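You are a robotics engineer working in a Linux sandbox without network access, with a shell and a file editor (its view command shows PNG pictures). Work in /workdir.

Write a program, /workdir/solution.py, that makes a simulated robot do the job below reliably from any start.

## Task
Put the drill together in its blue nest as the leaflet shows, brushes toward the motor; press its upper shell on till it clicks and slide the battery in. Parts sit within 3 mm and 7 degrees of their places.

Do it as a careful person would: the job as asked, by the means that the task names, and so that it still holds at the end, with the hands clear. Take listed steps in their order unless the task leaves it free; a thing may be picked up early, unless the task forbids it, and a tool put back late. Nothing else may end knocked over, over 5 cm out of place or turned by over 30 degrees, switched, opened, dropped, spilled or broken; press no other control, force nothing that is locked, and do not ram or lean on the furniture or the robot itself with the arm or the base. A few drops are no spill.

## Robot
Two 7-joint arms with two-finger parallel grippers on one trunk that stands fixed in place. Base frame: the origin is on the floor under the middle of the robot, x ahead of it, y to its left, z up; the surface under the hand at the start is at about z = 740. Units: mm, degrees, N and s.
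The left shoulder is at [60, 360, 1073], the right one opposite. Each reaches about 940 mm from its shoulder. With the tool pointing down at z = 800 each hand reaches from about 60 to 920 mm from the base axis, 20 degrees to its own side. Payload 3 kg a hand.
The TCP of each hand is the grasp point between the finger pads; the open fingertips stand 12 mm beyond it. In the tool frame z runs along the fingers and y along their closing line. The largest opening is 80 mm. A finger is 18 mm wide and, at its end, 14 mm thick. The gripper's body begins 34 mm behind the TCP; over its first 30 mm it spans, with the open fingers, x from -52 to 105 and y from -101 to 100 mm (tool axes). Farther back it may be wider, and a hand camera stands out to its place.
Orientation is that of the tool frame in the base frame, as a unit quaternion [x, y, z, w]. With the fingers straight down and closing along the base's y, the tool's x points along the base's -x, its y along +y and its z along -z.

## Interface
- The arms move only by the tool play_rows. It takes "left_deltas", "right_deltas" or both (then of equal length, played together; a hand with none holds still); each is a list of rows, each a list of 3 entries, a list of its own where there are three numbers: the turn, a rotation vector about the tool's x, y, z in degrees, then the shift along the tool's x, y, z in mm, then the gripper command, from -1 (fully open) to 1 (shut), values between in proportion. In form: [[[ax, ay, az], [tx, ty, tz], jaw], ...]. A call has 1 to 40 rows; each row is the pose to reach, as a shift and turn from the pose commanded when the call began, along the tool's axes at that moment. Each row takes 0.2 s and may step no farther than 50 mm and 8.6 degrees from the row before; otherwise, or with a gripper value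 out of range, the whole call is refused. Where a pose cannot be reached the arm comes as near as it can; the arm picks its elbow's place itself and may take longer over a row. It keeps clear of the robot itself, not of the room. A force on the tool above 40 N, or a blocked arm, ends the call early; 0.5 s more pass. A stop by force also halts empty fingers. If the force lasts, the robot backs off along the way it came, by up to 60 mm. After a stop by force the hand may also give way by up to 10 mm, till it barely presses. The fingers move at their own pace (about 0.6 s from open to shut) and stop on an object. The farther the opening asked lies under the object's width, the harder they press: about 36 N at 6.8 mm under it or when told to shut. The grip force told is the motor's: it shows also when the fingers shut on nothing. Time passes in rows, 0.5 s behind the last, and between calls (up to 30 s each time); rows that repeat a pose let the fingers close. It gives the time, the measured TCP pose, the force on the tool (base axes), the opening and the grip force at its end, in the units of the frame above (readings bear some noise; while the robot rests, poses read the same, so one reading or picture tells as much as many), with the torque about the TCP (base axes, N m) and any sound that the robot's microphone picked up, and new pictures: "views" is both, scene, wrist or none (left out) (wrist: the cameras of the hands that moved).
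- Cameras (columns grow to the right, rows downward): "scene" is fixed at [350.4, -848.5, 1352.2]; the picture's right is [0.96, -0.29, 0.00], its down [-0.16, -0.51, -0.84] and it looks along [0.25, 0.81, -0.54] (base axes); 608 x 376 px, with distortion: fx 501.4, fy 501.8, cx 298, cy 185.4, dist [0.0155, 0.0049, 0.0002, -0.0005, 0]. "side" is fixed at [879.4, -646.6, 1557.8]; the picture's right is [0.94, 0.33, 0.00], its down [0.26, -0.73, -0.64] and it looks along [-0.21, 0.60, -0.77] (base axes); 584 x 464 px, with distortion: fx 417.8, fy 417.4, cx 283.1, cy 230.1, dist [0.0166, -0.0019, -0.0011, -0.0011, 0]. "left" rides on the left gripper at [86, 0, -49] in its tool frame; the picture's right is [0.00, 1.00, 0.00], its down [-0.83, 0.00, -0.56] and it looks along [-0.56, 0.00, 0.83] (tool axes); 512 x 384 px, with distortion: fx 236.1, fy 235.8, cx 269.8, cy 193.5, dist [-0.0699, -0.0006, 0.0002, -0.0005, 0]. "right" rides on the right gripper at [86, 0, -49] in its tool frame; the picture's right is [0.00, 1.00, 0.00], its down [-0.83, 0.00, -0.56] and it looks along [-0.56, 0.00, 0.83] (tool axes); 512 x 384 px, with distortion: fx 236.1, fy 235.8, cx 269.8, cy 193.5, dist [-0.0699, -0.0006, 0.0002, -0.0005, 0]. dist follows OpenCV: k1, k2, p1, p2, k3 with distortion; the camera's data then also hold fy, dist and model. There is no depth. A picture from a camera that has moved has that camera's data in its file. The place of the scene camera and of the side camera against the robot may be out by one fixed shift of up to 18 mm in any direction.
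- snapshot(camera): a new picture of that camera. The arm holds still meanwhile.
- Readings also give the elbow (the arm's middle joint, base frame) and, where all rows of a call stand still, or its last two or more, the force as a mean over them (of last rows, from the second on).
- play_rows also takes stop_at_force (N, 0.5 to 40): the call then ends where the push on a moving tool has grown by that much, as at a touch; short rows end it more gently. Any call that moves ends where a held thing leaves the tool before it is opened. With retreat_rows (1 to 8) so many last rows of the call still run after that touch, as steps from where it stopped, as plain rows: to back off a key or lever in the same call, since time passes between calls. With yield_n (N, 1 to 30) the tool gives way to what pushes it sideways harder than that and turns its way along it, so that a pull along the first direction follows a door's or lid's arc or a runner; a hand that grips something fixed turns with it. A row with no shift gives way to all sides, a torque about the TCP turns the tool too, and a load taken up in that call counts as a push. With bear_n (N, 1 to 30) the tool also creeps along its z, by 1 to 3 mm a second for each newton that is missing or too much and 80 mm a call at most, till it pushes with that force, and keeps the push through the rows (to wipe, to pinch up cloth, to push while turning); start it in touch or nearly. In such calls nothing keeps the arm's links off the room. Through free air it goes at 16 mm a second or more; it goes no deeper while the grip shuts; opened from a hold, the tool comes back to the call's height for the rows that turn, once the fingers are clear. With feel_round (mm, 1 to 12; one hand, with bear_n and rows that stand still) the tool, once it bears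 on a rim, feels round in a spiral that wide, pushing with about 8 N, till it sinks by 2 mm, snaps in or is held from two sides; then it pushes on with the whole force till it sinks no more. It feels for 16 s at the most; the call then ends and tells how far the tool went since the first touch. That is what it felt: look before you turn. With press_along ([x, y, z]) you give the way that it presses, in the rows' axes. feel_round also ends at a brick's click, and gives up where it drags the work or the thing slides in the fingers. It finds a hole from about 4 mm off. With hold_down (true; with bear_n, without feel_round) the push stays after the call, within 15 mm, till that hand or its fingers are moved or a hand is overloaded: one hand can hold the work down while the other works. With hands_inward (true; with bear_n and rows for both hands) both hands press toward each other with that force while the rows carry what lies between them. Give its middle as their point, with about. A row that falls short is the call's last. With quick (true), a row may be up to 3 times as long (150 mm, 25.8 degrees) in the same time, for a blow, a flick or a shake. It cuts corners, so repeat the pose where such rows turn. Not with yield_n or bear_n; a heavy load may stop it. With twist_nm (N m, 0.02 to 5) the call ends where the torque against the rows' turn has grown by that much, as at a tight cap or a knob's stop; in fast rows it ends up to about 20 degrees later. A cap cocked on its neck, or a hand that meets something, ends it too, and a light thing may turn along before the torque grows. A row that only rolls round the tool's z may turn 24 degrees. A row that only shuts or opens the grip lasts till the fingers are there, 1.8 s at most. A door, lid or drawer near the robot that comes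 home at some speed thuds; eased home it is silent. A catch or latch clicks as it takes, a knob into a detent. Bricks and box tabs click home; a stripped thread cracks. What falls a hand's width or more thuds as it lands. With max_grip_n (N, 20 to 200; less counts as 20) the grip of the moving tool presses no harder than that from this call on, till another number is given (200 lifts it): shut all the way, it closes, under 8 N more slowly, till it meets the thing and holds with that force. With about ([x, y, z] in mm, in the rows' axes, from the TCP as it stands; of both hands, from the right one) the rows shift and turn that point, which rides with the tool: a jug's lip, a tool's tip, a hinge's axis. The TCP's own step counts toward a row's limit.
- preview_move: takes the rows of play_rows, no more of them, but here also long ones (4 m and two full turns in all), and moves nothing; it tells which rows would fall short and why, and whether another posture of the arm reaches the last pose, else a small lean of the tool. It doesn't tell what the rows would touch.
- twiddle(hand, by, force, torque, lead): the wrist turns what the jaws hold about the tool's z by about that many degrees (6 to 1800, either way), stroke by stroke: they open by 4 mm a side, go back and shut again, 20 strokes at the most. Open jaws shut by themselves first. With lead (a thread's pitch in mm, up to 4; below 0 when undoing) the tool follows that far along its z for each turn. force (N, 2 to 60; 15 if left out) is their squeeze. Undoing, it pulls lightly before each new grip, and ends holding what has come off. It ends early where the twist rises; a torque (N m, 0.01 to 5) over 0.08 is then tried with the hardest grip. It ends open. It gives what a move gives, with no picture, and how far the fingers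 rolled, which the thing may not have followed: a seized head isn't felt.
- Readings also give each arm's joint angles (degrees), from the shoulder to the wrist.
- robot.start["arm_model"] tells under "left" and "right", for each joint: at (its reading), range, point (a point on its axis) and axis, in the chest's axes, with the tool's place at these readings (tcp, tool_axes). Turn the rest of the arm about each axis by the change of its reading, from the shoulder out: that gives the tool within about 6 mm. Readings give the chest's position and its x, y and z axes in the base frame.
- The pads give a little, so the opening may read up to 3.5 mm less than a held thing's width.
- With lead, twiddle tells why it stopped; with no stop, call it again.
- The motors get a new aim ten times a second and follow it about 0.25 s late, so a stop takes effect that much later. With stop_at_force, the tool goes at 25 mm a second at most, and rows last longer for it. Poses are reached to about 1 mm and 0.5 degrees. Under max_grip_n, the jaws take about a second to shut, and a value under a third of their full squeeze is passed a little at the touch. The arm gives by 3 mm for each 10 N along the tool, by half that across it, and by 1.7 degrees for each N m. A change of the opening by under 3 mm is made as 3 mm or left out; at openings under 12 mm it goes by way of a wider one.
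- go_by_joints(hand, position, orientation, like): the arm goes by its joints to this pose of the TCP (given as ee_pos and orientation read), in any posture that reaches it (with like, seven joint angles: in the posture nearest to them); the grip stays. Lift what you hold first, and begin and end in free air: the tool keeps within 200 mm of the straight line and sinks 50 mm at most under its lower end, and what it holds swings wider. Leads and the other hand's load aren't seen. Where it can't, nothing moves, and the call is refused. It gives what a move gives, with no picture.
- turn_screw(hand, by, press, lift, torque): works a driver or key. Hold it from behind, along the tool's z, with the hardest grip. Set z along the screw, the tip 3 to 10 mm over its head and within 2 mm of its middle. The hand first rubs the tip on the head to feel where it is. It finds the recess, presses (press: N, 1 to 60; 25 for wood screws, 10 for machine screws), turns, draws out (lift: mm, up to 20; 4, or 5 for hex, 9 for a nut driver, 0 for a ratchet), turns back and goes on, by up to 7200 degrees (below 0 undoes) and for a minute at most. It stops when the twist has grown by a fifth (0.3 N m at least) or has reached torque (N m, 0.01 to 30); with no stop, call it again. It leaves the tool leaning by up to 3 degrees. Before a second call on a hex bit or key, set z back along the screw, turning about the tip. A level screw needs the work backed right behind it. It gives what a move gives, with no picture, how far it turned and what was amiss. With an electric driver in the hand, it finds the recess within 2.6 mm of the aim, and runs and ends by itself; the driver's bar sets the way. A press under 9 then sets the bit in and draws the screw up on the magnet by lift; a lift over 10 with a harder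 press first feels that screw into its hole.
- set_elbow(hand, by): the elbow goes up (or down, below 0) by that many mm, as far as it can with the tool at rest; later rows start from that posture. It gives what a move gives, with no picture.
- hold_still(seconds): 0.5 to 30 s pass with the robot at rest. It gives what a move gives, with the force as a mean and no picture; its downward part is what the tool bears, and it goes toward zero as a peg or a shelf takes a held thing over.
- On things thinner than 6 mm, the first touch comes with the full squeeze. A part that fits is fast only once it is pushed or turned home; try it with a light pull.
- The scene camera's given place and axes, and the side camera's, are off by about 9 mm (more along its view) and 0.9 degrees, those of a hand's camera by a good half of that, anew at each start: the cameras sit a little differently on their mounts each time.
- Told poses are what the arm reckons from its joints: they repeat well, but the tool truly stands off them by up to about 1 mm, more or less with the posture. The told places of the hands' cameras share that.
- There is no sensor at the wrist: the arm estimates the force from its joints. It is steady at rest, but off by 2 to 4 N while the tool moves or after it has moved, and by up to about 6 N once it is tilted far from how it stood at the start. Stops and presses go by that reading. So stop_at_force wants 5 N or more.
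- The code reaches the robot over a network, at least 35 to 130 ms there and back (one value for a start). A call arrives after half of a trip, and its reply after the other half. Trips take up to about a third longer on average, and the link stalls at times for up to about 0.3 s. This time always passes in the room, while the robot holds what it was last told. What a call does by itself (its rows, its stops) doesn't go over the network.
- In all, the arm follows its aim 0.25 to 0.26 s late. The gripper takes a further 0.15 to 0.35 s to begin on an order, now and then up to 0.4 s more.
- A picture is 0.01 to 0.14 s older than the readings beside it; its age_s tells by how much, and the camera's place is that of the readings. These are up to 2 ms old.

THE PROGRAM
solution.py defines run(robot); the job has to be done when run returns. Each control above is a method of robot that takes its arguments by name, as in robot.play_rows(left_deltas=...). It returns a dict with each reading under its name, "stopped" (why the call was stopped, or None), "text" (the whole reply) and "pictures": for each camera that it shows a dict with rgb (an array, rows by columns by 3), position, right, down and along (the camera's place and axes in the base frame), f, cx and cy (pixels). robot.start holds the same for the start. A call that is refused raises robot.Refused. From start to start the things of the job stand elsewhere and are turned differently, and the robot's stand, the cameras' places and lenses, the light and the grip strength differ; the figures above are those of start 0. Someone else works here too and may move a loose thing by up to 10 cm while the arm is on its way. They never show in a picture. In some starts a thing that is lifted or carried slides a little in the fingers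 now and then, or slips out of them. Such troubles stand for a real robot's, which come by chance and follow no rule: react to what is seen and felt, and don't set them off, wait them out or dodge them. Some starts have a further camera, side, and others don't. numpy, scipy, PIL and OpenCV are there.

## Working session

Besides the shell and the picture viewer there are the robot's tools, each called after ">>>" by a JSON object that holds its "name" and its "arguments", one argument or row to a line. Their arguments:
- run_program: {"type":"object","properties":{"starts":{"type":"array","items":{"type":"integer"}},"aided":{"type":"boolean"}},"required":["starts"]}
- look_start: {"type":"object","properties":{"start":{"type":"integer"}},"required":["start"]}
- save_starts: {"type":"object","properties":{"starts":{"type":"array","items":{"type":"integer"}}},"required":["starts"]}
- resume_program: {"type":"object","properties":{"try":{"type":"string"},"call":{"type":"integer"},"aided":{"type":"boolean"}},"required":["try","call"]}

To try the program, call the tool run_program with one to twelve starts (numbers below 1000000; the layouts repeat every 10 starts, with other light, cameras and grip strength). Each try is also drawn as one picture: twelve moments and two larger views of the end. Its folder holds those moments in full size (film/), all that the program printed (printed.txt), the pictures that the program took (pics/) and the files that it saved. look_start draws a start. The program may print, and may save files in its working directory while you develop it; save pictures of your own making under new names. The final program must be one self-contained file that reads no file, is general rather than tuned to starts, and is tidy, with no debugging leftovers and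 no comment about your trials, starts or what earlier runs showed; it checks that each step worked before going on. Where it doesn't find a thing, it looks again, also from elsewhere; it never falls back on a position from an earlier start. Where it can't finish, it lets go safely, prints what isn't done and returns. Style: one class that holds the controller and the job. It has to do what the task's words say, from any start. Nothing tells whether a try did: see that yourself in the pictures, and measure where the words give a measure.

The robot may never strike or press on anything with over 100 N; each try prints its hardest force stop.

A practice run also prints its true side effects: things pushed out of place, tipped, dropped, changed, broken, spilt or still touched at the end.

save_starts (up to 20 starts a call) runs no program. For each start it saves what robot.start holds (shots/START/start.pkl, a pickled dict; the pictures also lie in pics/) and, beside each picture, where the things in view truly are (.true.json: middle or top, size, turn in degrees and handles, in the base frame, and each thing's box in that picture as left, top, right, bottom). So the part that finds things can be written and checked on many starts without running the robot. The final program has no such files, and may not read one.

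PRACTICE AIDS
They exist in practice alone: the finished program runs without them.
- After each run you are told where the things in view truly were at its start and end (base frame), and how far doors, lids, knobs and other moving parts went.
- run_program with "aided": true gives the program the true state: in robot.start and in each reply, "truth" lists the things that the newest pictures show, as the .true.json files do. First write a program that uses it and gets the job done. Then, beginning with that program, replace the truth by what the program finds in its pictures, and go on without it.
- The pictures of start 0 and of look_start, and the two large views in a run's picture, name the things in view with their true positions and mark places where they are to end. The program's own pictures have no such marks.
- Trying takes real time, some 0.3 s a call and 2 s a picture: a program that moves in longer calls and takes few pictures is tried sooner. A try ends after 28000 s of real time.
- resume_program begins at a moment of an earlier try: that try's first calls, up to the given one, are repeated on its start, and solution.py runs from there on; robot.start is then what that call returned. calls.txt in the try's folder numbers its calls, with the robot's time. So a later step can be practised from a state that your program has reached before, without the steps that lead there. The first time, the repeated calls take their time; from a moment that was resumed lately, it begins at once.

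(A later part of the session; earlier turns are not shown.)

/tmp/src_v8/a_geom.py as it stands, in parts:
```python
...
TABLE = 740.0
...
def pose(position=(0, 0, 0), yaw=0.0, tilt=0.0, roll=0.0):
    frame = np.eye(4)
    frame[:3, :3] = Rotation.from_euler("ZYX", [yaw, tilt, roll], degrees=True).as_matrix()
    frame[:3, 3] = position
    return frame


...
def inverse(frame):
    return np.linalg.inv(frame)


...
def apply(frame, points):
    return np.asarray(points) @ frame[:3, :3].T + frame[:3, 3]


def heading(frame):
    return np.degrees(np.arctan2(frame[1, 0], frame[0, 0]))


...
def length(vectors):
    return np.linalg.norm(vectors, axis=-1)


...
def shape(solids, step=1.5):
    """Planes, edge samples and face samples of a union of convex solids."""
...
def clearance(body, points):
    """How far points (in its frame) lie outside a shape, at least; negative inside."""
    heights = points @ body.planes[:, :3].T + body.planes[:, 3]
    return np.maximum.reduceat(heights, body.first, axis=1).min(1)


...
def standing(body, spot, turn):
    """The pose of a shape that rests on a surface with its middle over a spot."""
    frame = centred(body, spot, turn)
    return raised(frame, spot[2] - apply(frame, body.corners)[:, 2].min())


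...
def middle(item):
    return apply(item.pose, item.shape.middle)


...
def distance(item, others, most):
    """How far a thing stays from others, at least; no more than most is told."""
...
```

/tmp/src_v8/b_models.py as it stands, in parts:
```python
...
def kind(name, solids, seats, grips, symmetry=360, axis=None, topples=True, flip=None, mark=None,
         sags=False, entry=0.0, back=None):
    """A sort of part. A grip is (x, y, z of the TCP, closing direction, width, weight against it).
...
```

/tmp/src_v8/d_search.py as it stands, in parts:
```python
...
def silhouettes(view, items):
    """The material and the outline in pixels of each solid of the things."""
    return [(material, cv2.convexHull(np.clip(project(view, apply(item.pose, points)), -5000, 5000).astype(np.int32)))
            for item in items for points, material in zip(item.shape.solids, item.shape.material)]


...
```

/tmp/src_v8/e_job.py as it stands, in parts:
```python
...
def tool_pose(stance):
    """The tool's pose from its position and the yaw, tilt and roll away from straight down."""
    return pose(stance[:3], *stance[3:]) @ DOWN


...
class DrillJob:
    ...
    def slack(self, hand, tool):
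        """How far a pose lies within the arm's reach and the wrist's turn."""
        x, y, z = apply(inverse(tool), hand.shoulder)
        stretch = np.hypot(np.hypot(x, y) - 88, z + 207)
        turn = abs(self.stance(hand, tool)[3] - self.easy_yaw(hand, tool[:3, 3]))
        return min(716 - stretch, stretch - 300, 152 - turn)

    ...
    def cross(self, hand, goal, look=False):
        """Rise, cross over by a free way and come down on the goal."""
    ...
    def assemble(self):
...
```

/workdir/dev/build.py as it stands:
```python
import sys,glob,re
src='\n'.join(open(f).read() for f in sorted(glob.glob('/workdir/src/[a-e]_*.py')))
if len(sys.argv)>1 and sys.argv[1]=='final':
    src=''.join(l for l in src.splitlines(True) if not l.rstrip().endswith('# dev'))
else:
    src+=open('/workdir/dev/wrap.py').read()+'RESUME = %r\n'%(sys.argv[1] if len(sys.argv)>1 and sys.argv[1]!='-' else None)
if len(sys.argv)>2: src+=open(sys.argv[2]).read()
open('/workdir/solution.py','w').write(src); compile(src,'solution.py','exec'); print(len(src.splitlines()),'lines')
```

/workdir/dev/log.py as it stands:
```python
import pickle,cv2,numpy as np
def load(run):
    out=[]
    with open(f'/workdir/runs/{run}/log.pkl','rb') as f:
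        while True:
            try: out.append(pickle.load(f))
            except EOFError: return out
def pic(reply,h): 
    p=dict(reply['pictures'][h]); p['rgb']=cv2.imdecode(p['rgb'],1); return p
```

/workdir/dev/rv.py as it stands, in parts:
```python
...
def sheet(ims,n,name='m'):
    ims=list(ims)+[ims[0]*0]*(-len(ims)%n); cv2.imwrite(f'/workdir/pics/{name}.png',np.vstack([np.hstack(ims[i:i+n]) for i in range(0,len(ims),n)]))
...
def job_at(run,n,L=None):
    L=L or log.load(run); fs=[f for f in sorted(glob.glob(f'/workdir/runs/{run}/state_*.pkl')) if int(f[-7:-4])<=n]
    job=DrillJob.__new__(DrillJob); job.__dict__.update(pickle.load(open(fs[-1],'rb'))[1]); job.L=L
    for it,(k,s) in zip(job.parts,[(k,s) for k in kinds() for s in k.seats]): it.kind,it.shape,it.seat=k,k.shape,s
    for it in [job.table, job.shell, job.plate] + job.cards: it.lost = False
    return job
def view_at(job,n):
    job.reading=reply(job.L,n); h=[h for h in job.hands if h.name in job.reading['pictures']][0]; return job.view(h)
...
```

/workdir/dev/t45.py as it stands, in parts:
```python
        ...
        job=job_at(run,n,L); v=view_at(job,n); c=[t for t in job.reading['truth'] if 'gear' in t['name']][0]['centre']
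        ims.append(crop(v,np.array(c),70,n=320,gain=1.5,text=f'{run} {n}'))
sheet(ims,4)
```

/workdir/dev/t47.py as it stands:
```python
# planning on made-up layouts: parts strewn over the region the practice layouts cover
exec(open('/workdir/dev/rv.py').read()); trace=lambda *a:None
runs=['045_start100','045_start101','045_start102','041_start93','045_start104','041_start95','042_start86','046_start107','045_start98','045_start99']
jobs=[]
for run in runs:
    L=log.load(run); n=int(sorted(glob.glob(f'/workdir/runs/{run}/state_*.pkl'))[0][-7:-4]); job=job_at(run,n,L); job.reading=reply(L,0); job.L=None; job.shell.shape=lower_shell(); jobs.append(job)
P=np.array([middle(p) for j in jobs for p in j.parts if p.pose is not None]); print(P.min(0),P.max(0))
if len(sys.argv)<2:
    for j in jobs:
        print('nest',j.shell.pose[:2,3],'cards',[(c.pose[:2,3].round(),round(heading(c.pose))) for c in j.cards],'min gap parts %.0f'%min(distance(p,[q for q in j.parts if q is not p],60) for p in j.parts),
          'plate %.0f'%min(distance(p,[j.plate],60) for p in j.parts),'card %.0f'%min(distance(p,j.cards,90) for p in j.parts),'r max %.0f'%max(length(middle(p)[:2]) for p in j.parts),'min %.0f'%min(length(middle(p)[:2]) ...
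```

```bash
cd /workdir; export OMP_NUM_THREADS=1 OPENBLAS_NUM_THREADS=1; cat > dev/t48.py <<'E'
exec(open('/workdir/dev/t47.py').read())
import copy
refine=lambda *a,**k:1
class Dry(DrillJob):
    def survey(s): pass
    def view(s,h): return None
    def play(s,h,tools,look=False,**o):
        h.aim=tools[-1]; s.worst=min(s.worst,min(s.slack(h,t) for t in tools)); return True
    def tool(s,h): return h.aim
    def read(s,h,name):
        return {'joint angles':np.zeros(7),'finger_gap':s.width}[name]
    def park(s,h):
        spot=[660,330*h.side,TABLE+540]
        if length(h.aim[:3,3]-spot)<20: return
        if h.aim[2,3]<TABLE+270: s.cross(h,tool_pose([560,200*h.side,TABLE+280,0,0,0]))
        h.aim=tool_pose([*spot,0,0,0])
    def in_reach(s,plan): s.width=plan.grip.width; s.n+=1; s.costs.append((round(plan.cost),plan.part.kind.name,middle(plan.part)[:2].round())); return True
    def recognise(s,*a): pass
    def measure_shell(s,*a): pass
    def inspect_hold(s,*a): pass
    def relocate(s,p): p.lost=False
    def verify(s,h,p,v): p.home=True; p.pose=s.shell.pose@p.seat
    def press_lid(s): s.latched=True
    def attempt(s,step,*a):
        try: step(*a)
        except RuntimeError as e:
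            s.trouble.append(str(e)+(' at %s yaw %.0f'%(middle(a[0])[:2].round(),heading(a[0].pose)) if a and hasattr(a[0],'kind') else ''))
            if a and hasattr(a[0],'kind'): a[0].tries+=5
            return False
        return True
def layout(seed):
    rng=np.random.default_rng(seed); base=jobs[seed%10]; j=Dry.__new__(Dry); j.__dict__.update(base.__dict__); j.robot=Record(Refused=KeyError)
    j.parts=[Record(**vars(p)) for p in base.parts]; j.lid,j.battery=j.parts[-2:]; j.hands=[Record(**vars(h)) for h in base.hands]
    j.worst,j.n,j.trouble,j.costs,j.latched=0,0,[],[],False
    for h in j.hands: h.aim=tool_pose([660,330*h.side,TABLE+540,0,0,0]); h.load=None
    done=[]; y0=j.shell.pose[1,3]
    for p in sorted(j.parts,key=lambda p:-p.shape.radius):
        p.lost=p.home=False; p.tries=0; p.failed=[]
        while True:
            spot=np.array([rng.uniform(390,925),rng.uniform(max(y0-310,-395),min(y0+365,355)),TABLE]); p.pose=standing(p.shape,spot,pose(yaw=rng.uniform(0,360))[:3,:3])
            if length(spot[:2])<936 and apply(p.pose,p.shape.corners)[:,1].min()>y0-385 and clearance(j.plate.shape,apply(inverse(j.plate.pose),p.shape.points@p.pose[:3,:3].T*(1,1,0)+p.pose[:3,3]*(1,1,0)+(0,0,TABLE+3))).min()>1 \
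               and all(clearance(c.shape,apply(inverse(c.pose)@p.pose,p.shape.corners)*(1,1,0)+(0,0,3)).min()>16 for c in j.cards) and (not done or distance(p,done,20)>=18): break
        done.append(p)
    return j
if sys.argv[1]=='run':
  for seed in range(int(sys.argv[2]),int(sys.argv[3])):
    j=layout(seed); t=time.time(); j.assemble()
    print(seed,'OK ' if all(p.home for p in j.parts) else 'FAIL',j.n,'slack %.0f'%j.worst,'%.0fs'%(time.time()-t),max(j.costs,key=lambda c:c[0]) if j.costs else '',sorted(set(j.trouble)) or '',flush=True)
E
(timeout 560 python3 dev/t48.py run 0 50 > /tmp/a.txt 2>&1 & timeout 560 python3 dev/t48.py run 50 100 > /tmp/b.txt 2>&1; wait); cat /tmp/a.txt /tmp/b.txt | sed 's/array//g' | cut -c1-230 | grep -v "OK  1[0-9] slack .*[^]] $" | head -50; cat /tmp/a.txt /tmp/b.txt | grep -c "OK "
```

```text
[ 390.3  -393.52  749.91] [922.56 353.17 764.78]
14 OK  20 slack 0 5s (12, 'motor', ([440.,   0.])) 
27 OK  20 slack 0 7s (25, 'trigger switch', ([ 869., -274.])) 
38 OK  20 slack 0 5s (8, 'brush holder', ([827., 258.])) 
[ 390.3  -393.52  749.91] [922.56 353.17 764.78]
70 OK  20 slack 0 4s (21, 'belt clip', ([ 614., -304.])) 
72 OK  20 slack 0 7s (26, 'upper shell', ([ 838., -389.])) 
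100
```

```bash
cd /workdir; for r in runs/03[1-8]_* runs/04[5-6]_*; do [ -f $r/trace.txt ] && grep -q "def experiment" $r/solution.py && continue; [ -f $r/trace.txt ] && awk -v r=$(basename $r) '/  \. /{last=$0} /slipped out/{match(last,/\[[^]]*\]/); printf "%s %s %s at %s", r,$3,$4,substr(last,RSTART,RLENGTH); f=1; next} f&&/EXAMINED/{match($0,/truth \[\(\[[^)]*\)/); print " ->",substr($0,RSTART+7,RLENGTH-7); f=0} END{if(f)print ""}' $r/trace.txt; done | cut -c1-130
```

```text
031_start40 belt clip at [636.6 54.0 833.5] -> ([669.0, 83.0, 751.0], -167.0, 0)
031_start43 battery slipped at [464.0 38.4 839.0] -> ([463.0, 38.0, 764.0], -87.0, 0)
031_start44 motor slipped at [639.6 37.5 830.8] -> ([729.0, 112.0, 758.0], 124.0, 108)
038_start56 belt clip at [526.7 71.3 832.3] -> ([542.0, 102.0, 746.0], 113.0, 90)
038_start56 belt clip at [510.8 19.6 833.9] -> ([573.0, -13.0, 757.0], 82.0, 0)
038_start56 terminal block at [523.1 -81.7 832.9] -> ([494.0, -97.0, 755.0], -86.0, 0)
038_start60 capacitor slipped at [619.9 71.5 833.7] -> ([616.0, 93.0, 747.0], 9.0, 90)
045_start100 gear unit at [824.2 232.9 833.3] -> ([822.0, 250.0, 761.0], -176.0, 28)
045_start102 capacitor slipped at [676.5 65.1 833.9] -> ([688.0, 81.0, 755.0], 17.0, 0)
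046_start108 belt clip at [481.1 189.4 832.1] -> ([470.0, 205.0, 751.0], -32.0, 0)
046_start108 battery slipped at [446.7 -216.9 838.7] -> ([445.0, -241.0, 764.0], 33.0, 0)
046_start108 battery slipped at [454.3 -254.3 840.5] -> ([457.0, -253.0, 764.0], 31.0, 0)
```

```bash
cd /workdir; cat dev/exp_shell.py; cat dev/inj.sh; python3 dev/build.py - dev/exp_shell.py
```

```text
def experiment(job):
    rng = np.random.default_rng(int(abs(job.read(job.hands[0], 'ee_pos')).sum() * 10))
    pick, play, state = DrillJob.pick, DrillJob.play, Record(armed=False, done=set())
    def my_pick(self, plan):
        pick(self, plan)
        state.armed = False
        if id(plan.part) not in state.done and plan.final:
            state.done.add(id(plan.part)); state.armed = rng.random() < PROB
    def my_play(self, hand, tools, look=False, **options):
        if not (state.armed and hand.load) or options: return play(self, hand, tools, look, **options)
        part = hand.load
        spots = np.array([[*apply(t @ part.hold, part.shape.middle)[:2], TABLE + 10] for t in tools])
        high = np.array([bottom(thing(part.shape, t @ part.hold)) > TABLE + 45 for t in tools])
        over = np.flatnonzero((clearance(self.lid.shape, apply(inverse(self.shell.pose), spots)) < 3) & high)
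        if not len(over) or len(tools) > 36: return play(self, hand, tools, look, **options)
        state.armed = False
        k = int(rng.choice(over))
        rows = self.rows(hand, tools[:k + 1] + [tools[k]] * 3); R = rows[hand.name + '_deltas']
        for r in R[k:]: r[2] = max(-1, 1 - (part.width + 9) / 40)
        print('#%d INJECT' % DEV.calls, part.kind.name, 'row', k, _f(apply(inverse(self.shell.pose) @ tools[k] @ part.hold, part.shape.middle), 0))
        self.robot.play_rows(views='none', **rows); hand.aim = tools[k]
        play(self, hand, [hand.aim] * 6)
        raise RuntimeError('the injected drop did not happen')
    DrillJob.pick, DrillJob.play = my_pick, my_play
    advance = DrillJob.advance
    def my_advance(self, part):
        if part.tries > 8: part.tries = 99; raise RuntimeError('given up')
        advance(self, part)
    DrillJob.advance = my_advance
    job.run()
PROB = 0.55
#!/bin/bash
# one line for each injected drop
for r in /workdir/runs/$1*; do echo "== $(basename $r)"; python3 - $r/trace.txt <<'P'
import sys,re
cur=None
def out():
    if cur: print(cur['l'],'->',cur['t'],'| plans',cur['p'],'exam',cur['e'],'|',' / '.join(cur['s'])[:200])
for l in open(sys.argv[1]):
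    if 'INJECT' in l: out(); cur=dict(l=re.sub(r' row \d+','',l.strip().replace('INJECT ','')),n=l.split()[2],t='',p=0,e=0,s=[])
    elif cur and cur['n'] in l and 'EXAMINED' in l: cur['e']+=1; cur['t']=cur['t'] or l[l.index('truth')+6:l.index('cpu')].replace('.0','')
    elif cur and 'PLAN' in l and cur['n'] in l: cur['p']+=1
    elif cur and l.startswith('Setback') and not('slipped' in l and not cur['e']): cur['s'].append(l[9:].strip()[:38])
out()
P
done
1987 lines
```

>>> {"name": "run_program", "arguments": {
  "starts": [113,114,115,117,118,119],
  "aided": true
}}

```text
start 113: the program ran to its end; ended at 528 s after 103 calls; force stops 0; side effects: none; picture: runs/047_start113/film.png
truly, at the start (base frame, mm): gear unit with chuck middle [793.0, 241.0, 760.0], turned -132.0 degrees; drill motor middle [785.0, -132.0, 758.0], turned 15.0 degrees; brass brush holder middle [480.0, 196.0, 752.0], turned 159.0 degrees; brass brush holder middle [652.0, 131.0, 752.0], turned 172.0 degrees; dust filter middle [438.0, 167.0, 753.0], turned -87.0 degrees; red speed slide middle [545.0, 139.0, 751.0], turned 122.0 degrees; white work light middle [771.0, 48.0, 751.0], turned 94.0 degrees; yellow reversing lever middle [695.0, 78.0, 751.0], turned 140.0 degrees; belt clip middle [544.0, 214.0, 751.0], turned 51.0 degrees; trigger switch middle [480.0, -241.0, 756.0], turned 100.0 degrees; blue capacitor middle [589.0, 151.0, 755.0], turned 108.0 degrees; green control board middle [582.0, -313.0, 756.0], turned -62.0 degrees; grey terminal block middle [804.0, 56.0, 755.0], turned 131.0 degrees; drill battery middle [480.0, 38.0, 764.0], turned -100.0 degrees; upper drill shell middle [739.0, -327.0, 752.0], turned -8.0 degrees; lower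 drill shell middle [637.0, -84.0, 758.0], turned -90.0 degrees
truly, at the end (base frame, mm): gear unit with chuck middle [793.0, 241.0, 760.0], turned -132.0 degrees; drill motor middle [441.0, -60.0, 758.0], turned 15.0 degrees; brass brush holder middle [703.0, -101.0, 757.0], turned -90.0 degrees; brass brush holder middle [652.0, 131.0, 752.0], turned 172.0 degrees; dust filter middle [438.0, 167.0, 753.0], turned -87.0 degrees; red speed slide middle [545.0, 139.0, 751.0], turned 122.0 degrees; white work light middle [771.0, 48.0, 751.0], turned 94.0 degrees; yellow reversing lever middle [695.0, 78.0, 751.0], turned 140.0 degrees; belt clip middle [544.0, 214.0, 751.0], turned 51.0 degrees; trigger switch middle [480.0, -241.0, 756.0], turned 100.0 degrees; blue capacitor middle [589.0, 151.0, 755.0], turned 108.0 degrees; green control board middle [582.0, -313.0, 756.0], turned -62.0 degrees; grey terminal block middle [804.0, 56.0, 755.0], turned 131.0 degrees; drill battery middle [480.0, 38.0, 764.0], turned -100.0 degrees; upper drill shell middle [739.0, -327.0, 752.0], turned -8.0 degrees
Setback: the fingers did not close on the brush holder.
Setback: there is no way to take the brush holder.
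Setback: there is no way to take the brush holder.
Setback: there is no way to take the brush holder.
Setback: there is no way to take the brush holder.
Setback: there is no way to take the brush holder.
Setback: given up.
Not done: the brush holder is not in its place; the brush holder is not in its place; the dust filter is not in its place; the reversing lever is not in its place; the work light is not in its place; the speed slide is not in its place; the belt clip is not in its place; the motor is not in its place; the gear unit is not in its place; the terminal block is not in its place; the control board is not in its place; the capacitor is not in its place; the trigger switch is not in its place; the upper shell is not in its place; the battery is not in its place.
cpu 590 real 1235 robot 528 calls 103

start 114: the program ran to its end; ended at 1514 s after 554 calls; force stops 0; side effects: none; picture: runs/047_start114/film.png
truly, at the start (base frame, mm): gear unit with chuck middle [778.0, 175.0, 760.0], turned -89.0 degrees; drill motor middle [765.0, 14.0, 758.0], turned 86.0 degrees; brass brush holder middle [555.0, 18.0, 752.0], turned 4.0 degrees; brass brush holder middle [440.0, 90.0, 752.0], turned 134.0 degrees; dust filter middle [626.0, 127.0, 753.0], turned 6.0 degrees; red speed slide middle [791.0, -82.0, 751.0], turned 178.0 degrees; white work light middle [576.0, 63.0, 751.0], turned -180.0 degrees; yellow reversing lever middle [623.0, 56.0, 751.0], turned -1.0 degrees; belt clip middle [684.0, 197.0, 751.0], turned 74.0 degrees; trigger switch middle [572.0, 193.0, 756.0], turned 85.0 degrees; blue capacitor middle [733.0, 115.0, 755.0], turned 112.0 degrees; green control board middle [852.0, -378.0, 756.0], turned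 35.0 degrees; grey terminal block middle [488.0, -370.0, 755.0], turned -63.0 degrees; drill battery middle [469.0, -120.0, 764.0], turned 80.0 degrees; upper drill shell middle [661.0, -374.0, 752.0], turned -109.0 degrees; lower drill shell middle [637.0, -134.0, 758.0], turned -90.0 degrees
truly, at the end (base frame, mm): gear unit with chuck middle [700.0, -59.0, 770.0], turned -90.0 degrees; drill motor middle [699.0, -156.0, 770.0], turned -90.0 degrees; brass brush holder middle [714.0, -175.0, 770.0], turned 90.0 degrees; brass brush holder middle [685.0, -176.0, 770.0], turned -90.0 degrees; dust filter middle [699.0, -197.0, 770.0], turned -91.0 degrees; red speed slide middle [727.0, -94.0, 770.0], turned -90.0 degrees; white work light middle [673.0, -83.0, 770.0], turned 90.0 degrees; yellow reversing lever middle [658.0, -117.0, 769.0], turned 10.0 degrees; belt clip middle [581.0, -185.0, 770.0], turned -170.0 degrees; trigger switch middle [640.0, -136.0, 770.0], turned -80.0 degrees; blue capacitor middle [619.0, -152.0, 769.0], turned 23.0 degrees; green control board middle [604.0, -155.0, 770.0], turned 101.0 degrees; grey terminal block middle [591.0, -157.0, 769.0], turned 99.0 degrees; drill battery middle [549.0, -164.0, 770.0], turned -80.0 degrees; upper drill shell middle [638.0, -134.0, 782.0], turned -90.0 degrees
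Setback: the dust filter slipped out of the fingers.
Setback: the reversing lever slipped out of the fingers.
Setback: something holds the left hand back.
Setback: the control board slipped out of the fingers.
Setback: the capacitor slipped out of the fingers.
Setback: the trigger switch slipped out of the fingers.
Setback: the upper shell slipped out of the fingers.
The drill is together.
cpu 328 real 1380 robot 1514 calls 554

start 115: the program ran to its end; ended at 3339 s after 1004 calls; force stops 0; side effects: none; picture: runs/047_start115/film.png
truly, at the start (base frame, mm): gear unit with chuck middle [720.0, 275.0, 760.0], turned -168.0 degrees; drill motor middle [760.0, 34.0, 758.0], turned -89.0 degrees; brass brush holder middle [707.0, 179.0, 752.0], turned -102.0 degrees; brass brush holder middle [701.0, 98.0, 752.0], turned -178.0 degrees; dust filter middle [571.0, 213.0, 753.0], turned -161.0 degrees; red speed slide middle [544.0, -202.0, 751.0], turned 93.0 degrees; white work light middle [898.0, 254.0, 751.0], turned 55.0 degrees; yellow reversing lever middle [399.0, 13.0, 751.0], turned 134.0 degrees; belt clip middle [655.0, 147.0, 751.0], turned 70.0 degrees; trigger switch middle [577.0, 84.0, 756.0], turned 96.0 degrees; blue capacitor middle [801.0, -68.0, 755.0], turned 169.0 degrees; green control board middle [784.0, 144.0, 756.0], turned -60.0 degrees; grey terminal block middle [757.0, -164.0, 755.0], turned -157.0 degrees; drill battery middle [390.0, -173.0, 764.0], turned 147.0 degrees; upper drill shell middle [633.0, -373.0, 752.0], turned 0.0 degrees; lower drill shell middle [637.0, -84.0, 758.0], turned -90.0 degrees
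truly, at the end (base frame, mm): gear unit with chuck middle [700.0, -9.0, 770.0], turned -90.0 degrees; drill motor middle [699.0, -106.0, 770.0], turned -90.0 degrees; brass brush holder middle [685.0, -125.0, 770.0], turned -90.0 degrees; brass brush holder middle [714.0, -126.0, 770.0], turned 90.0 degrees; dust filter middle [700.0, -147.0, 770.0], turned 90.0 degrees; red speed slide middle [728.0, -44.0, 770.0], turned -90.0 degrees; white work light middle [673.0, -33.0, 770.0], turned 90.0 degrees; yellow reversing lever middle [659.0, -68.0, 769.0], turned 10.0 degrees; belt clip middle [581.0, -135.0, 770.0], turned -170.0 degrees; trigger switch middle [640.0, -86.0, 770.0], turned -80.0 degrees; blue capacitor middle [620.0, -103.0, 769.0], turned -24.0 degrees; green control board middle [604.0, -105.0, 770.0], turned 99.0 degrees; grey terminal block middle [592.0, -107.0, 769.0], turned -80.0 degrees; drill battery middle [548.0, -114.0, 770.0], turned -80.0 degrees; upper drill shell middle [638.0, -84.0, 782.0], turned -90.0 degrees
Setback: the belt clip slipped out of the fingers.
Setback: the belt clip is not where it was.
Setback: the belt clip is not where it was.
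Setback: the belt clip is not where it was.
Setback: the motor slipped out of the fingers.
Setback: the control board slipped out of the fingers.
Setback: the fingers did not close on the control board.
The drill is together.
cpu 1073 real 2617 robot 3338 calls 1004

start 117: the program ran to its end; ended at 899 s after 267 calls; force stops 0; side effects: none; picture: runs/047_start117/film.png
truly, at the start (base frame, mm): gear unit with chuck middle [765.0, 269.0, 760.0], turned -80.0 degrees; drill motor middle [799.0, 61.0, 758.0], turned -114.0 degrees; brass brush holder middle [571.0, 312.0, 752.0], turned 81.0 degrees; brass brush holder middle [416.0, 52.0, 752.0], turned 46.0 degrees; dust filter middle [482.0, 196.0, 753.0], turned 17.0 degrees; red speed slide middle [481.0, 87.0, 751.0], turned 60.0 degrees; white work light middle [434.0, 139.0, 751.0], turned 141.0 degrees; yellow reversing lever middle [527.0, 249.0, 751.0], turned 1.0 degrees; belt clip middle [696.0, 353.0, 751.0], turned -119.0 degrees; trigger switch middle [689.0, 254.0, 756.0], turned 165.0 degrees; blue capacitor middle [830.0, 252.0, 755.0], turned 41.0 degrees; green control board middle [434.0, -118.0, 756.0], turned 140.0 degrees; grey terminal block middle [721.0, -125.0, 755.0], turned -3.0 degrees; drill battery middle [555.0, -244.0, 764.0], turned 169.0 degrees; upper drill shell middle [712.0, -265.0, 752.0], turned 21.0 degrees; lower drill shell middle [637.0, 16.0, 758.0], turned -90.0 degrees
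truly, at the end (base frame, mm): gear unit with chuck middle [765.0, 269.0, 760.0], turned -80.0 degrees; drill motor middle [799.0, 61.0, 758.0], turned -114.0 degrees; brass brush holder middle [714.0, -105.0, 746.0], turned 58.0 degrees; brass brush holder middle [685.0, -25.0, 770.0], turned -90.0 degrees; dust filter middle [482.0, 196.0, 753.0], turned 17.0 degrees; red speed slide middle [481.0, 87.0, 751.0], turned 60.0 degrees; white work light middle [434.0, 139.0, 751.0], turned 141.0 degrees; yellow reversing lever middle [527.0, 249.0, 751.0], turned 1.0 degrees; belt clip middle [696.0, 353.0, 751.0], turned -119.0 degrees; trigger switch middle [689.0, 254.0, 756.0], turned 165.0 degrees; blue capacitor middle [830.0, 252.0, 755.0], turned 41.0 degrees; green control board middle [434.0, -118.0, 756.0], turned 140.0 degrees; grey terminal block middle [721.0, -125.0, 755.0], turned -3.0 degrees; drill battery middle [555.0, -244.0, 764.0], turned 169.0 degrees; upper drill shell middle [712.0, -265.0, 752.0], turned 21.0 degrees
Setback: the brush holder is not where it was.
Setback: the brush holder is not where it was.
Setback: the brush holder is not where it was.
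Setback: the brush holder is not where it was.
Setback: the brush holder is not where it was.
Setback: the brush holder is not where it was.
Setback: given up.
Not done: the brush holder is not in its place; the dust filter is not in its place; the reversing lever is not in its place; the work light is not in its place; the speed slide is not in its place; the belt clip is not in its place; the motor is not in its place; the gear unit is not in its place; the terminal block is not in its place; the control board is not in its place; the capacitor is not in its place; the trigger switch is not in its place; the upper shell is not in its place; the battery is not in its place.
cpu 269 real 983 robot 899 calls 267

start 118: the program ran to its end; ended at 1293 s after 507 calls; force stops 0; side effects: none; picture: runs/047_start118/film.png
truly, at the start (base frame, mm): gear unit with chuck middle [817.0, 233.0, 760.0], turned -37.0 degrees; drill motor middle [759.0, 78.0, 758.0], turned 7.0 degrees; brass brush holder middle [766.0, -216.0, 752.0], turned -62.0 degrees; brass brush holder middle [606.0, 201.0, 752.0], turned -16.0 degrees; dust filter middle [659.0, 120.0, 753.0], turned 164.0 degrees; red speed slide middle [483.0, 87.0, 751.0], turned -174.0 degrees; white work light middle [788.0, 135.0, 751.0], turned -143.0 degrees; yellow reversing lever middle [417.0, 256.0, 751.0], turned 3.0 degrees; belt clip middle [470.0, 206.0, 751.0], turned -32.0 degrees; trigger switch middle [391.0, 82.0, 756.0], turned 33.0 degrees; blue capacitor middle [787.0, -23.0, 755.0], turned 55.0 degrees; green control board middle [699.0, -178.0, 756.0], turned 170.0 degrees; grey terminal block middle [718.0, -362.0, 755.0], turned 44.0 degrees; drill battery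 middle [437.0, -207.0, 764.0], turned 26.0 degrees; upper drill shell middle [588.0, -319.0, 752.0], turned 11.0 degrees; lower drill shell middle [637.0, -84.0, 758.0], turned -90.0 degrees
truly, at the end (base frame, mm): gear unit with chuck middle [699.0, -7.0, 770.0], turned -89.0 degrees; drill motor middle [699.0, -105.0, 770.0], turned -89.0 degrees; brass brush holder middle [714.0, -125.0, 770.0], turned 91.0 degrees; brass brush holder middle [686.0, -125.0, 770.0], turned -90.0 degrees; dust filter middle [700.0, -147.0, 770.0], turned -90.0 degrees; red speed slide middle [727.0, -43.0, 770.0], turned -89.0 degrees; white work light middle [671.0, -33.0, 770.0], turned 90.0 degrees; yellow reversing lever middle [658.0, -68.0, 769.0], turned 10.0 degrees; belt clip middle [581.0, -136.0, 770.0], turned -170.0 degrees; trigger switch middle [640.0, -87.0, 770.0], turned -80.0 degrees; blue capacitor middle [619.0, -102.0, 769.0], turned -119.0 degrees; green control board middle [604.0, -106.0, 770.0], turned 100.0 degrees; grey terminal block middle [592.0, -108.0, 769.0], turned 100.0 degrees; drill battery middle [550.0, -115.0, 770.0], turned -80.0 degrees; upper drill shell middle [637.0, -84.0, 782.0], turned -90.0 degrees
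Setback: the brush holder slipped out of the fingers.
Setback: the speed slide slipped out of the fingers.
Setback: the belt clip slipped out of the fingers.
Setback: the motor slipped out of the fingers.
The drill is together.
cpu 285 real 1260 robot 1293 calls 507

start 119: the program ran to its end; ended at 1634 s after 544 calls; force stops 0; side effects: none; picture: runs/047_start119/film.png
truly, at the start (base frame, mm): gear unit with chuck middle [774.0, 172.0, 760.0], turned 85.0 degrees; drill motor middle [792.0, -5.0, 758.0], turned -92.0 degrees; brass brush holder middle [504.0, 129.0, 752.0], turned 70.0 degrees; brass brush holder middle [662.0, 237.0, 752.0], turned 33.0 degrees; dust filter middle [475.0, 175.0, 753.0], turned -52.0 degrees; red speed slide middle [759.0, 58.0, 751.0], turned -72.0 degrees; white work light middle [575.0, 170.0, 751.0], turned 147.0 degrees; yellow reversing lever middle [478.0, 254.0, 751.0], turned 107.0 degrees; belt clip middle [678.0, 142.0, 751.0], turned -143.0 degrees; trigger switch middle [419.0, 38.0, 756.0], turned -50.0 degrees; blue capacitor middle [660.0, -249.0, 755.0], turned -67.0 degrees; green control board middle [720.0, -248.0, 756.0], turned 160.0 degrees; grey terminal block middle [751.0, -23.0, 755.0], turned -80.0 degrees; drill battery middle [502.0, -312.0, 764.0], turned -35.0 degrees; upper drill shell middle [694.0, -393.0, 752.0], turned 104.0 degrees; lower drill shell middle [637.0, -84.0, 758.0], turned -90.0 degrees
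truly, at the end (base frame, mm): gear unit with chuck middle [698.0, -6.0, 770.0], turned -90.0 degrees; drill motor middle [699.0, -104.0, 770.0], turned -89.0 degrees; brass brush holder middle [714.0, -124.0, 770.0], turned 91.0 degrees; brass brush holder middle [685.0, -124.0, 770.0], turned -90.0 degrees; dust filter middle [700.0, -145.0, 770.0], turned 90.0 degrees; red speed slide middle [726.0, -42.0, 770.0], turned -90.0 degrees; white work light middle [672.0, -32.0, 770.0], turned 91.0 degrees; yellow reversing lever middle [658.0, -66.0, 769.0], turned 10.0 degrees; belt clip middle [580.0, -135.0, 770.0], turned -170.0 degrees; trigger switch middle [419.0, 38.0, 756.0], turned -50.0 degrees; blue capacitor middle [660.0, -249.0, 755.0], turned -67.0 degrees; green control board middle [720.0, -248.0, 756.0], turned 160.0 degrees; grey terminal block middle [749.0, -24.0, 749.0], turned -90.0 degrees; drill battery middle [502.0, -312.0, 764.0], turned -35.0 degrees; upper drill shell middle [694.0, -393.0, 752.0], turned 104.0 degrees
Setback: the terminal block is not where it was.
Setback: the terminal block is not where it was.
Setback: the terminal block is not where it was.
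Setback: the terminal block is not where it was.
Setback: the terminal block is not where it was.
Setback: the terminal block is not where it was.
Setback: given up.
Not done: the terminal block is not in its place; the control board is not in its place; the capacitor is not in its place; the trigger switch is not in its place; the upper shell is not in its place; the battery is not in its place.
cpu 405 real 1477 robot 1634 calls 544
```

```bash
cd /workdir; bash dev/inj.sh 047 | cut -c1-260
```

```text
== 047_start113
#55 brush holder [41 -14 79] -> [([652, 131, 752], 172, 0)]  | plans 1 exam 6 | the fingers did not close on the brush / there is no way to take the brush hold / there is no way to take the brush hold / there is no way to take the brush hold / there is no way 
== 047_start114
#70 brush holder [-15 -33 78] -> [([684, -175, 770], -90, 0)]  | plans 1 exam 2 | 
#144 dust filter [37 25 78] -> [([824, -190, 743], 104, 90)]  | plans 2 exam 3 | 
#203 reversing lever [-16 -42 79] -> [([657, -117, 769], 10, 6)]  | plans 0 exam 1 | something holds the left hand back.
#377 control board [21 -96 80] -> [([604, -155, 770], -80, 0)]  | plans 2 exam 2 | 
#433 capacitor [18 -81 79] -> [([618, -153, 769], 24, 0)]  | plans 0 exam 1 | 
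#450 trigger switch [2 -60 73] -> [([640, -136, 770], -80, 0)]  | plans 0 exam 1 | 
#468 upper shell [16 -56 92] -> [([647, -167, 797], -88, 16)]  | plans 2 exam 2 | 
== 047_start115
#73 brush holder [41 14 79] -> [([690, -94, 756], 112, 90)]  | plans 3 exam 5 | there is no way to take the brush hold / there is no way to take the brush hold
#154 dust filter [36 25 78] -> [([821, -121, 753], 92, 0)]  | plans 2 exam 2 | 
#206 reversing lever [-16 -42 79] -> [([657, -67, 769], 10, 6)]  | plans 0 exam 1 | 
#235 work light [-51 -28 79] -> [([699, -53, 755], -39, 91)]  | plans 6 exam 5 | the fingers did not close on the work  / the fingers did not close on the work  / the fingers met something on the way t
#335 speed slide [-41 28 79] -> [([755, -42, 751], 27, 0)]  | plans 1 exam 1 | 
#366 belt clip [49 -137 79] -> [([508, -143, 757], 2, 180)]  | plans 6 exam 21 | the belt clip is not where it was. / the belt clip is not where it was. / the belt clip is not where it was.
#714 motor [8 15 83] -> [([696, -87, 776], -72, 95)]  | plans 2 exam 2 | 
#816 control board [8 -97 80] -> [([604, -106, 772], 100, 68)]  | plans 3 exam 4 | the fingers did not close on the contr
== 047_start117
#53 brush holder [41 -14 77] -> [([696, -25, 769], -89, 90)]  | plans 3 exam 3 | 
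#146 brush holder [41 14 78] -> [([685, -25, 770], -90, 0), ([714, -105, 746], 58, 90)]  | plans 7 exam 7 | the brush holder is not where it was. / the brush holder is not where it was. / the brush holder is not where it was. / the brush holder is not where it
== 047_start118
#53 brush holder [8 -32 79] -> [([766, -216, 752], -62, 0), ([670, -99, 761], -83, 0)]  | plans 3 exam 1 | 
#189 speed slide [-41 28 79] -> [([829, -295, 745], 174, 90)]  | plans 3 exam 3 | 
#299 belt clip [50 -119 79] -> [([580, -135, 770], -170, 5)]  | plans 0 exam 1 | 
#315 motor [21 -0 83] -> [([699, -103, 770], -89, 0)]  | plans 0 exam 1 | 
== 047_start119
#92 dust filter [62 -0 79] -> [([696, -230, 743], -39, 90)]  | plans 3 exam 3 | 
#175 reversing lever [-16 -42 79] -> [([620, 16, 753], 114, 106)]  | plans 3 exam 3 | the belt clip slipped out of the finge / the motor slipped out of the fingers. / the gear unit slipped out of the finge / the terminal block is not where it was / the termina
```

```bash
cd /workdir; grep -v "  \. " runs/047_start117/trace.txt | sed -n '/#146 INJECT/,$p' | head -32 | cut -c1-200; echo; grep -v "  \. " runs/047_start119/trace.txt | sed -n '/gear unit slipped/,$p' | grep -v "fit \|note" | head -34 | cut -c1-200
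```

```text
#146 INJECT brush holder row 26 [41 14 78]
Setback: the brush holder slipped out of the fingers.
#152 found brush holder None
#163 note parked left [2.50 10.20 0.40 74.60 -0.10 95.00 2.80] None
#166 found brush holder ('[714 -105 746]', 58, 0.62)
#166 EXAMINED brush holder [714 -105 746] up [-1.00 -0.00 0.00] yaw 38 score 0.62 truth [([685.0, -25.0, 770.0], -90.0, 0), ([714.0, -105.0, 746.0], 58.0, 90)] cpu 162
#168 note parked right [2.00 10.60 0.90 74.00 0.00 95.60 3.00] None
#169 PLAN brush holder left cost 21 at [714 -102 757 -91 -12 0] w 13 26 battery to [548 -228 803 -181 78 -0] cpu 163 t 490
#172   recognise battery [0.74] newest 0.71
#173   recognise brush holder [0.83] newest 0.83
#174   recognise brush holder [0.79] newest 0.76
#175   recognise brush holder [0.48] newest -0.12
Setback: the brush holder is not where it was.
#178 note parked left [6.00 10.70 -3.80 73.90 0.80 95.70 2.70] None
#181 found brush holder ('[714 -105 746]', 5, 0.68)
#181 EXAMINED brush holder [714 -105 746] up [-1.00 -0.00 0.00] yaw 21 score 0.67 truth [([685.0, -25.0, 770.0], -90.0, 0), ([714.0, -105.0, 746.0], 58.0, 90)] cpu 180
#183 note parked right [4.10 10.30 -1.60 74.30 0.40 95.20 2.70] None
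#184 PLAN brush holder left cost 27 at [714 -102 755 -91 -12 0] w 13 26 battery to [550 -229 803 -181 78 0] cpu 182 t 554
#187   recognise battery [0.74] newest 0.69
#188   recognise brush holder [0.87] newest 0.87
#189   recognise brush holder [0.79] newest 0.74
#190   recognise brush holder [0.46] newest -0.22
Setback: the brush holder is not where it was.
#193 note parked left [10.30 10.20 -8.70 74.60 1.60 95.00 1.70] None
#196 found brush holder ('[714 -105 746]', -157, 0.77)
#196 EXAMINED brush holder [714 -105 746] up [-1.00 -0.00 0.00] yaw 19 score 0.77 truth [([685.0, -25.0, 770.0], -90.0, 0), ([714.0, -105.0, 746.0], 58.0, 90)] cpu 198
#198 note parked right [2.00 10.70 0.90 73.80 0.00 95.80 2.60] None
#199 PLAN brush holder left cost 32 at [714 -102 757 -91 -12 0] w 13 26 battery to [548 -229 803 -181 78 0] cpu 200 t 619
#202   recognise battery [0.74] newest 0.7
#203   recognise brush holder [0.82] newest 0.82
#204   recognise brush holder [0.76] newest 0.71
#205   recognise brush holder [0.44] newest -0.19

Setback: the gear unit slipped out of the fingers.
#411 found gear unit ('[591 101 762]', -167, 0.44)
#411 EXAMINED gear unit [591 101 762] up [0.00 -0.01 1.00] yaw -167 score 0.41 truth [([592.0, 102.0, 761.0], -167.0, 0)] cpu 320
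#414 PLAN gear unit right cost 0 at [600 103 764 13 0 0] w 40 53   cpu 320 t 1220
#416   recognise gear unit [0.32] newest 0.32
#417   recognise gear unit [0.33] newest 0.42
#418   recognise gear unit [0.27] newest 0.15
#434 PLAN terminal block left cost 3 at [751 -24 767 -170 12 0] w 26 39  to [440 -60 767 -170 12 0] cpu 323 t 1264
#435   recognise terminal block [0.04, 0.11] newest 0.11
Setback: the terminal block is not where it was.
#439 found terminal block ('[748 -24 749]', -90, 0.34)
#439 EXAMINED terminal block [748 -24 749] up [-0.00 0.95 0.31] yaw -90 score 0.34 truth [([749.0, -24.0, 749.0], -90.0, 71)] cpu 333
#444 PLAN terminal block right cost 13 at [748 -24 764 -0 -12 0] w 26 39 upper shell to [630 -379 784 89 60 -0] cpu 336 t 1301
#447   recognise upper shell [0.85] newest 0.88
#448   recognise terminal block [0.4] newest 0.4
#449   recognise terminal block [0.14] newest -0.12
Setback: the terminal block is not where it was.
#453 found terminal block ('[749 -24 749]', -89, 0.46)
#453 EXAMINED terminal block [749 -24 749] up [0.02 0.95 0.31] yaw -89 score 0.46 truth [([749.0, -24.0, 749.0], -90.0, 71)] cpu 347
#462 PLAN terminal block right cost 14 at [754 -24 757 1 0 -1] w 26 39 battery to [502 -324 802 1 72 0] cpu 349 t 1352
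#465   recognise battery [0.83] newest 0.79
#466   recognise terminal block [0.37] newest 0.37
#467   recognise terminal block [0.22] newest 0.08
#468   recognise terminal block [0.11] newest -0.1
Setback: the terminal block is not where it was.
#472 found terminal block ('[749 -24 749]', -90, 0.41)
#472 EXAMINED terminal block [749 -24 749] up [-0.01 0.95 0.32] yaw -90 score 0.41 truth [([749.0, -24.0, 749.0], -90.0, 71)] cpu 357
#475 PLAN terminal block left cost 13 at [749 -24 764 -0 -12 1] w 26 39 battery to [483 -315 808 -226 59 0] cpu 359 t 1403
#478   recognise battery [0.79] newest 0.8
#479   recognise terminal block [0.35] newest 0.35
#480   recognise terminal block [0.12] newest -0.11
Setback: the terminal block is not where it was.
#484 found terminal block ('[748 -25 750]', 91, 0.42)
#484 EXAMINED terminal block [748 -25 750] up [-0.02 -0.95 0.30] yaw 91 score 0.42 truth [([749.0, -24.0, 749.0], -90.0, 71)] cpu 369
```

```bash
cd /workdir; export OMP_NUM_THREADS=1 OPENBLAS_NUM_THREADS=1; cat > dev/t49.py <<'E'
exec(open('/workdir/dev/rv.py').read()); trace=lambda *a:None
ims=[]
for run,name,ns in (('047_start117','brush',(173,174,175,190)),('047_start119','terminal',(448,449,467,468))):
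    L=log.load(run)
    for n in ns:
        job=job_at(run,n,L); v=view_at(job,n); im=np.clip(v.image[:,:,::-1]*170,0,255).astype(np.uint8)
        for it in v.near:
            for _,c in silhouettes(v,[it]): cv2.polylines(im,[c],True,(0,255,0),1)
        im=cv2.resize(im,None,fx=.54,fy=.54,interpolation=cv2.INTER_AREA); cv2.putText(im,f'{run} {n}',(2,12),0,.45,(0,0,255),1); ims.append(im)
sheet(ims,4)
E
python3 dev/t49.py; grep -v "  \. " runs/047_start115/trace.txt | sed -n '/#366 INJECT/,/#714 INJECT/p' | grep -E "PLAN|recognise belt|EXAMINED|Setback" | head -30 | cut -c1-170
```

```text
Setback: the belt clip slipped out of the fingers.
#388 EXAMINED belt clip [508 -143 756] up [0.00 0.00 -1.00] yaw 3 score 0.40 truth [([508.0, -143.0, 757.0], 2.0, 180)] cpu 589
#389 PLAN belt clip right cost 10 at [508 -143 764 3 0 -0] w 12 25 battery to [406 -159 809 3 74 0] cpu 591 t 1332
#393   recognise belt clip [0.72] newest 0.72
#394   recognise belt clip [0.71] newest 0.72
#395   recognise belt clip [0.71] newest 0.74
#407 EXAMINED belt clip [398 -161 807] up [-0.96 -0.01 -0.28] yaw 3 score 0.29 truth [([399.0, -161.0, 807.0], 2.0, 106)] cpu 602
#419 EXAMINED belt clip [398 -161 807] up [-0.96 -0.01 -0.28] yaw 2 score 0.36 truth [([399.0, -161.0, 807.0], 2.0, 106)] cpu 616
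#425 EXAMINED belt clip [556 -299 750] up [0.00 -0.00 -1.00] yaw -92 score 0.01 truth [([399.0, -161.0, 807.0], 2.0, 106)] cpu 626
#457 EXAMINED belt clip [398 -161 807] up [-0.96 -0.01 -0.28] yaw 3 score 0.34 truth [([399.0, -161.0, 807.0], 2.0, 106)] cpu 647
#463 EXAMINED belt clip [511 319 735] up [-0.01 1.00 -0.10] yaw 1 score 0.09 truth [([399.0, -161.0, 807.0], 2.0, 106)] cpu 663
#464 PLAN belt clip left cost 14 at [390 -162 814 1 -44 0] w 12 25 battery to [408 -160 804 1 62 0] cpu 663 t 1596
#469   recognise belt clip [0.21] newest 0.21
#470   recognise belt clip [0.14] newest 0.04
Setback: the belt clip is not where it was.
#476 EXAMINED belt clip [398 -161 807] up [-0.96 -0.00 -0.28] yaw 2 score 0.32 truth [([399.0, -161.0, 807.0], 2.0, 106)] cpu 674
#490 EXAMINED belt clip [398 -161 807] up [-0.96 -0.00 -0.28] yaw 2 score 0.33 truth [([399.0, -161.0, 807.0], 2.0, 106)] cpu 685
#494 EXAMINED belt clip [559 -313 751] up [-0.00 0.00 -1.00] yaw 86 score 0.01 truth [([399.0, -161.0, 807.0], 2.0, 106)] cpu 694
#526 EXAMINED belt clip [398 -161 807] up [-0.96 -0.00 -0.28] yaw 2 score 0.31 truth [([399.0, -161.0, 807.0], 2.0, 106)] cpu 713
#532 EXAMINED belt clip [515 320 735] up [0.01 0.99 -0.13] yaw -1 score 0.08 truth [([399.0, -161.0, 807.0], 2.0, 106)] cpu 732
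#533 PLAN belt clip left cost 20 at [390 -162 814 2 -44 0] w 12 25 battery to [408 -159 804 2 62 -0] cpu 732 t 1848
#538   recognise belt clip [0.26] newest 0.26
#539   recognise belt clip [0.14] newest 0.03
Setback: the belt clip is not where it was.
#545 EXAMINED belt clip [398 -161 807] up [-0.96 -0.01 -0.28] yaw 3 score 0.31 truth [([399.0, -161.0, 807.0], 2.0, 106)] cpu 744
#559 EXAMINED belt clip [398 -161 807] up [-0.96 -0.00 -0.28] yaw 2 score 0.31 truth [([399.0, -161.0, 807.0], 2.0, 106)] cpu 758
#563 EXAMINED belt clip [555 -307 750] up [-0.00 -0.00 1.00] yaw -87 score 0.03 truth [([399.0, -161.0, 807.0], 2.0, 106)] cpu 768
#595 EXAMINED belt clip [398 -161 807] up [-0.96 -0.00 -0.28] yaw 2 score 0.30 truth [([399.0, -161.0, 807.0], 2.0, 106)] cpu 793
#599 EXAMINED belt clip [623 -311 763] up [-0.28 -0.96 0.04] yaw 3 score 0.21 truth [([399.0, -161.0, 807.0], 2.0, 106)] cpu 813
#602 PLAN belt clip left cost 26 at [390 -161 814 1 -44 0] w 12 25 battery to [408 -159 804 1 62 0] cpu 813 t 2130
```

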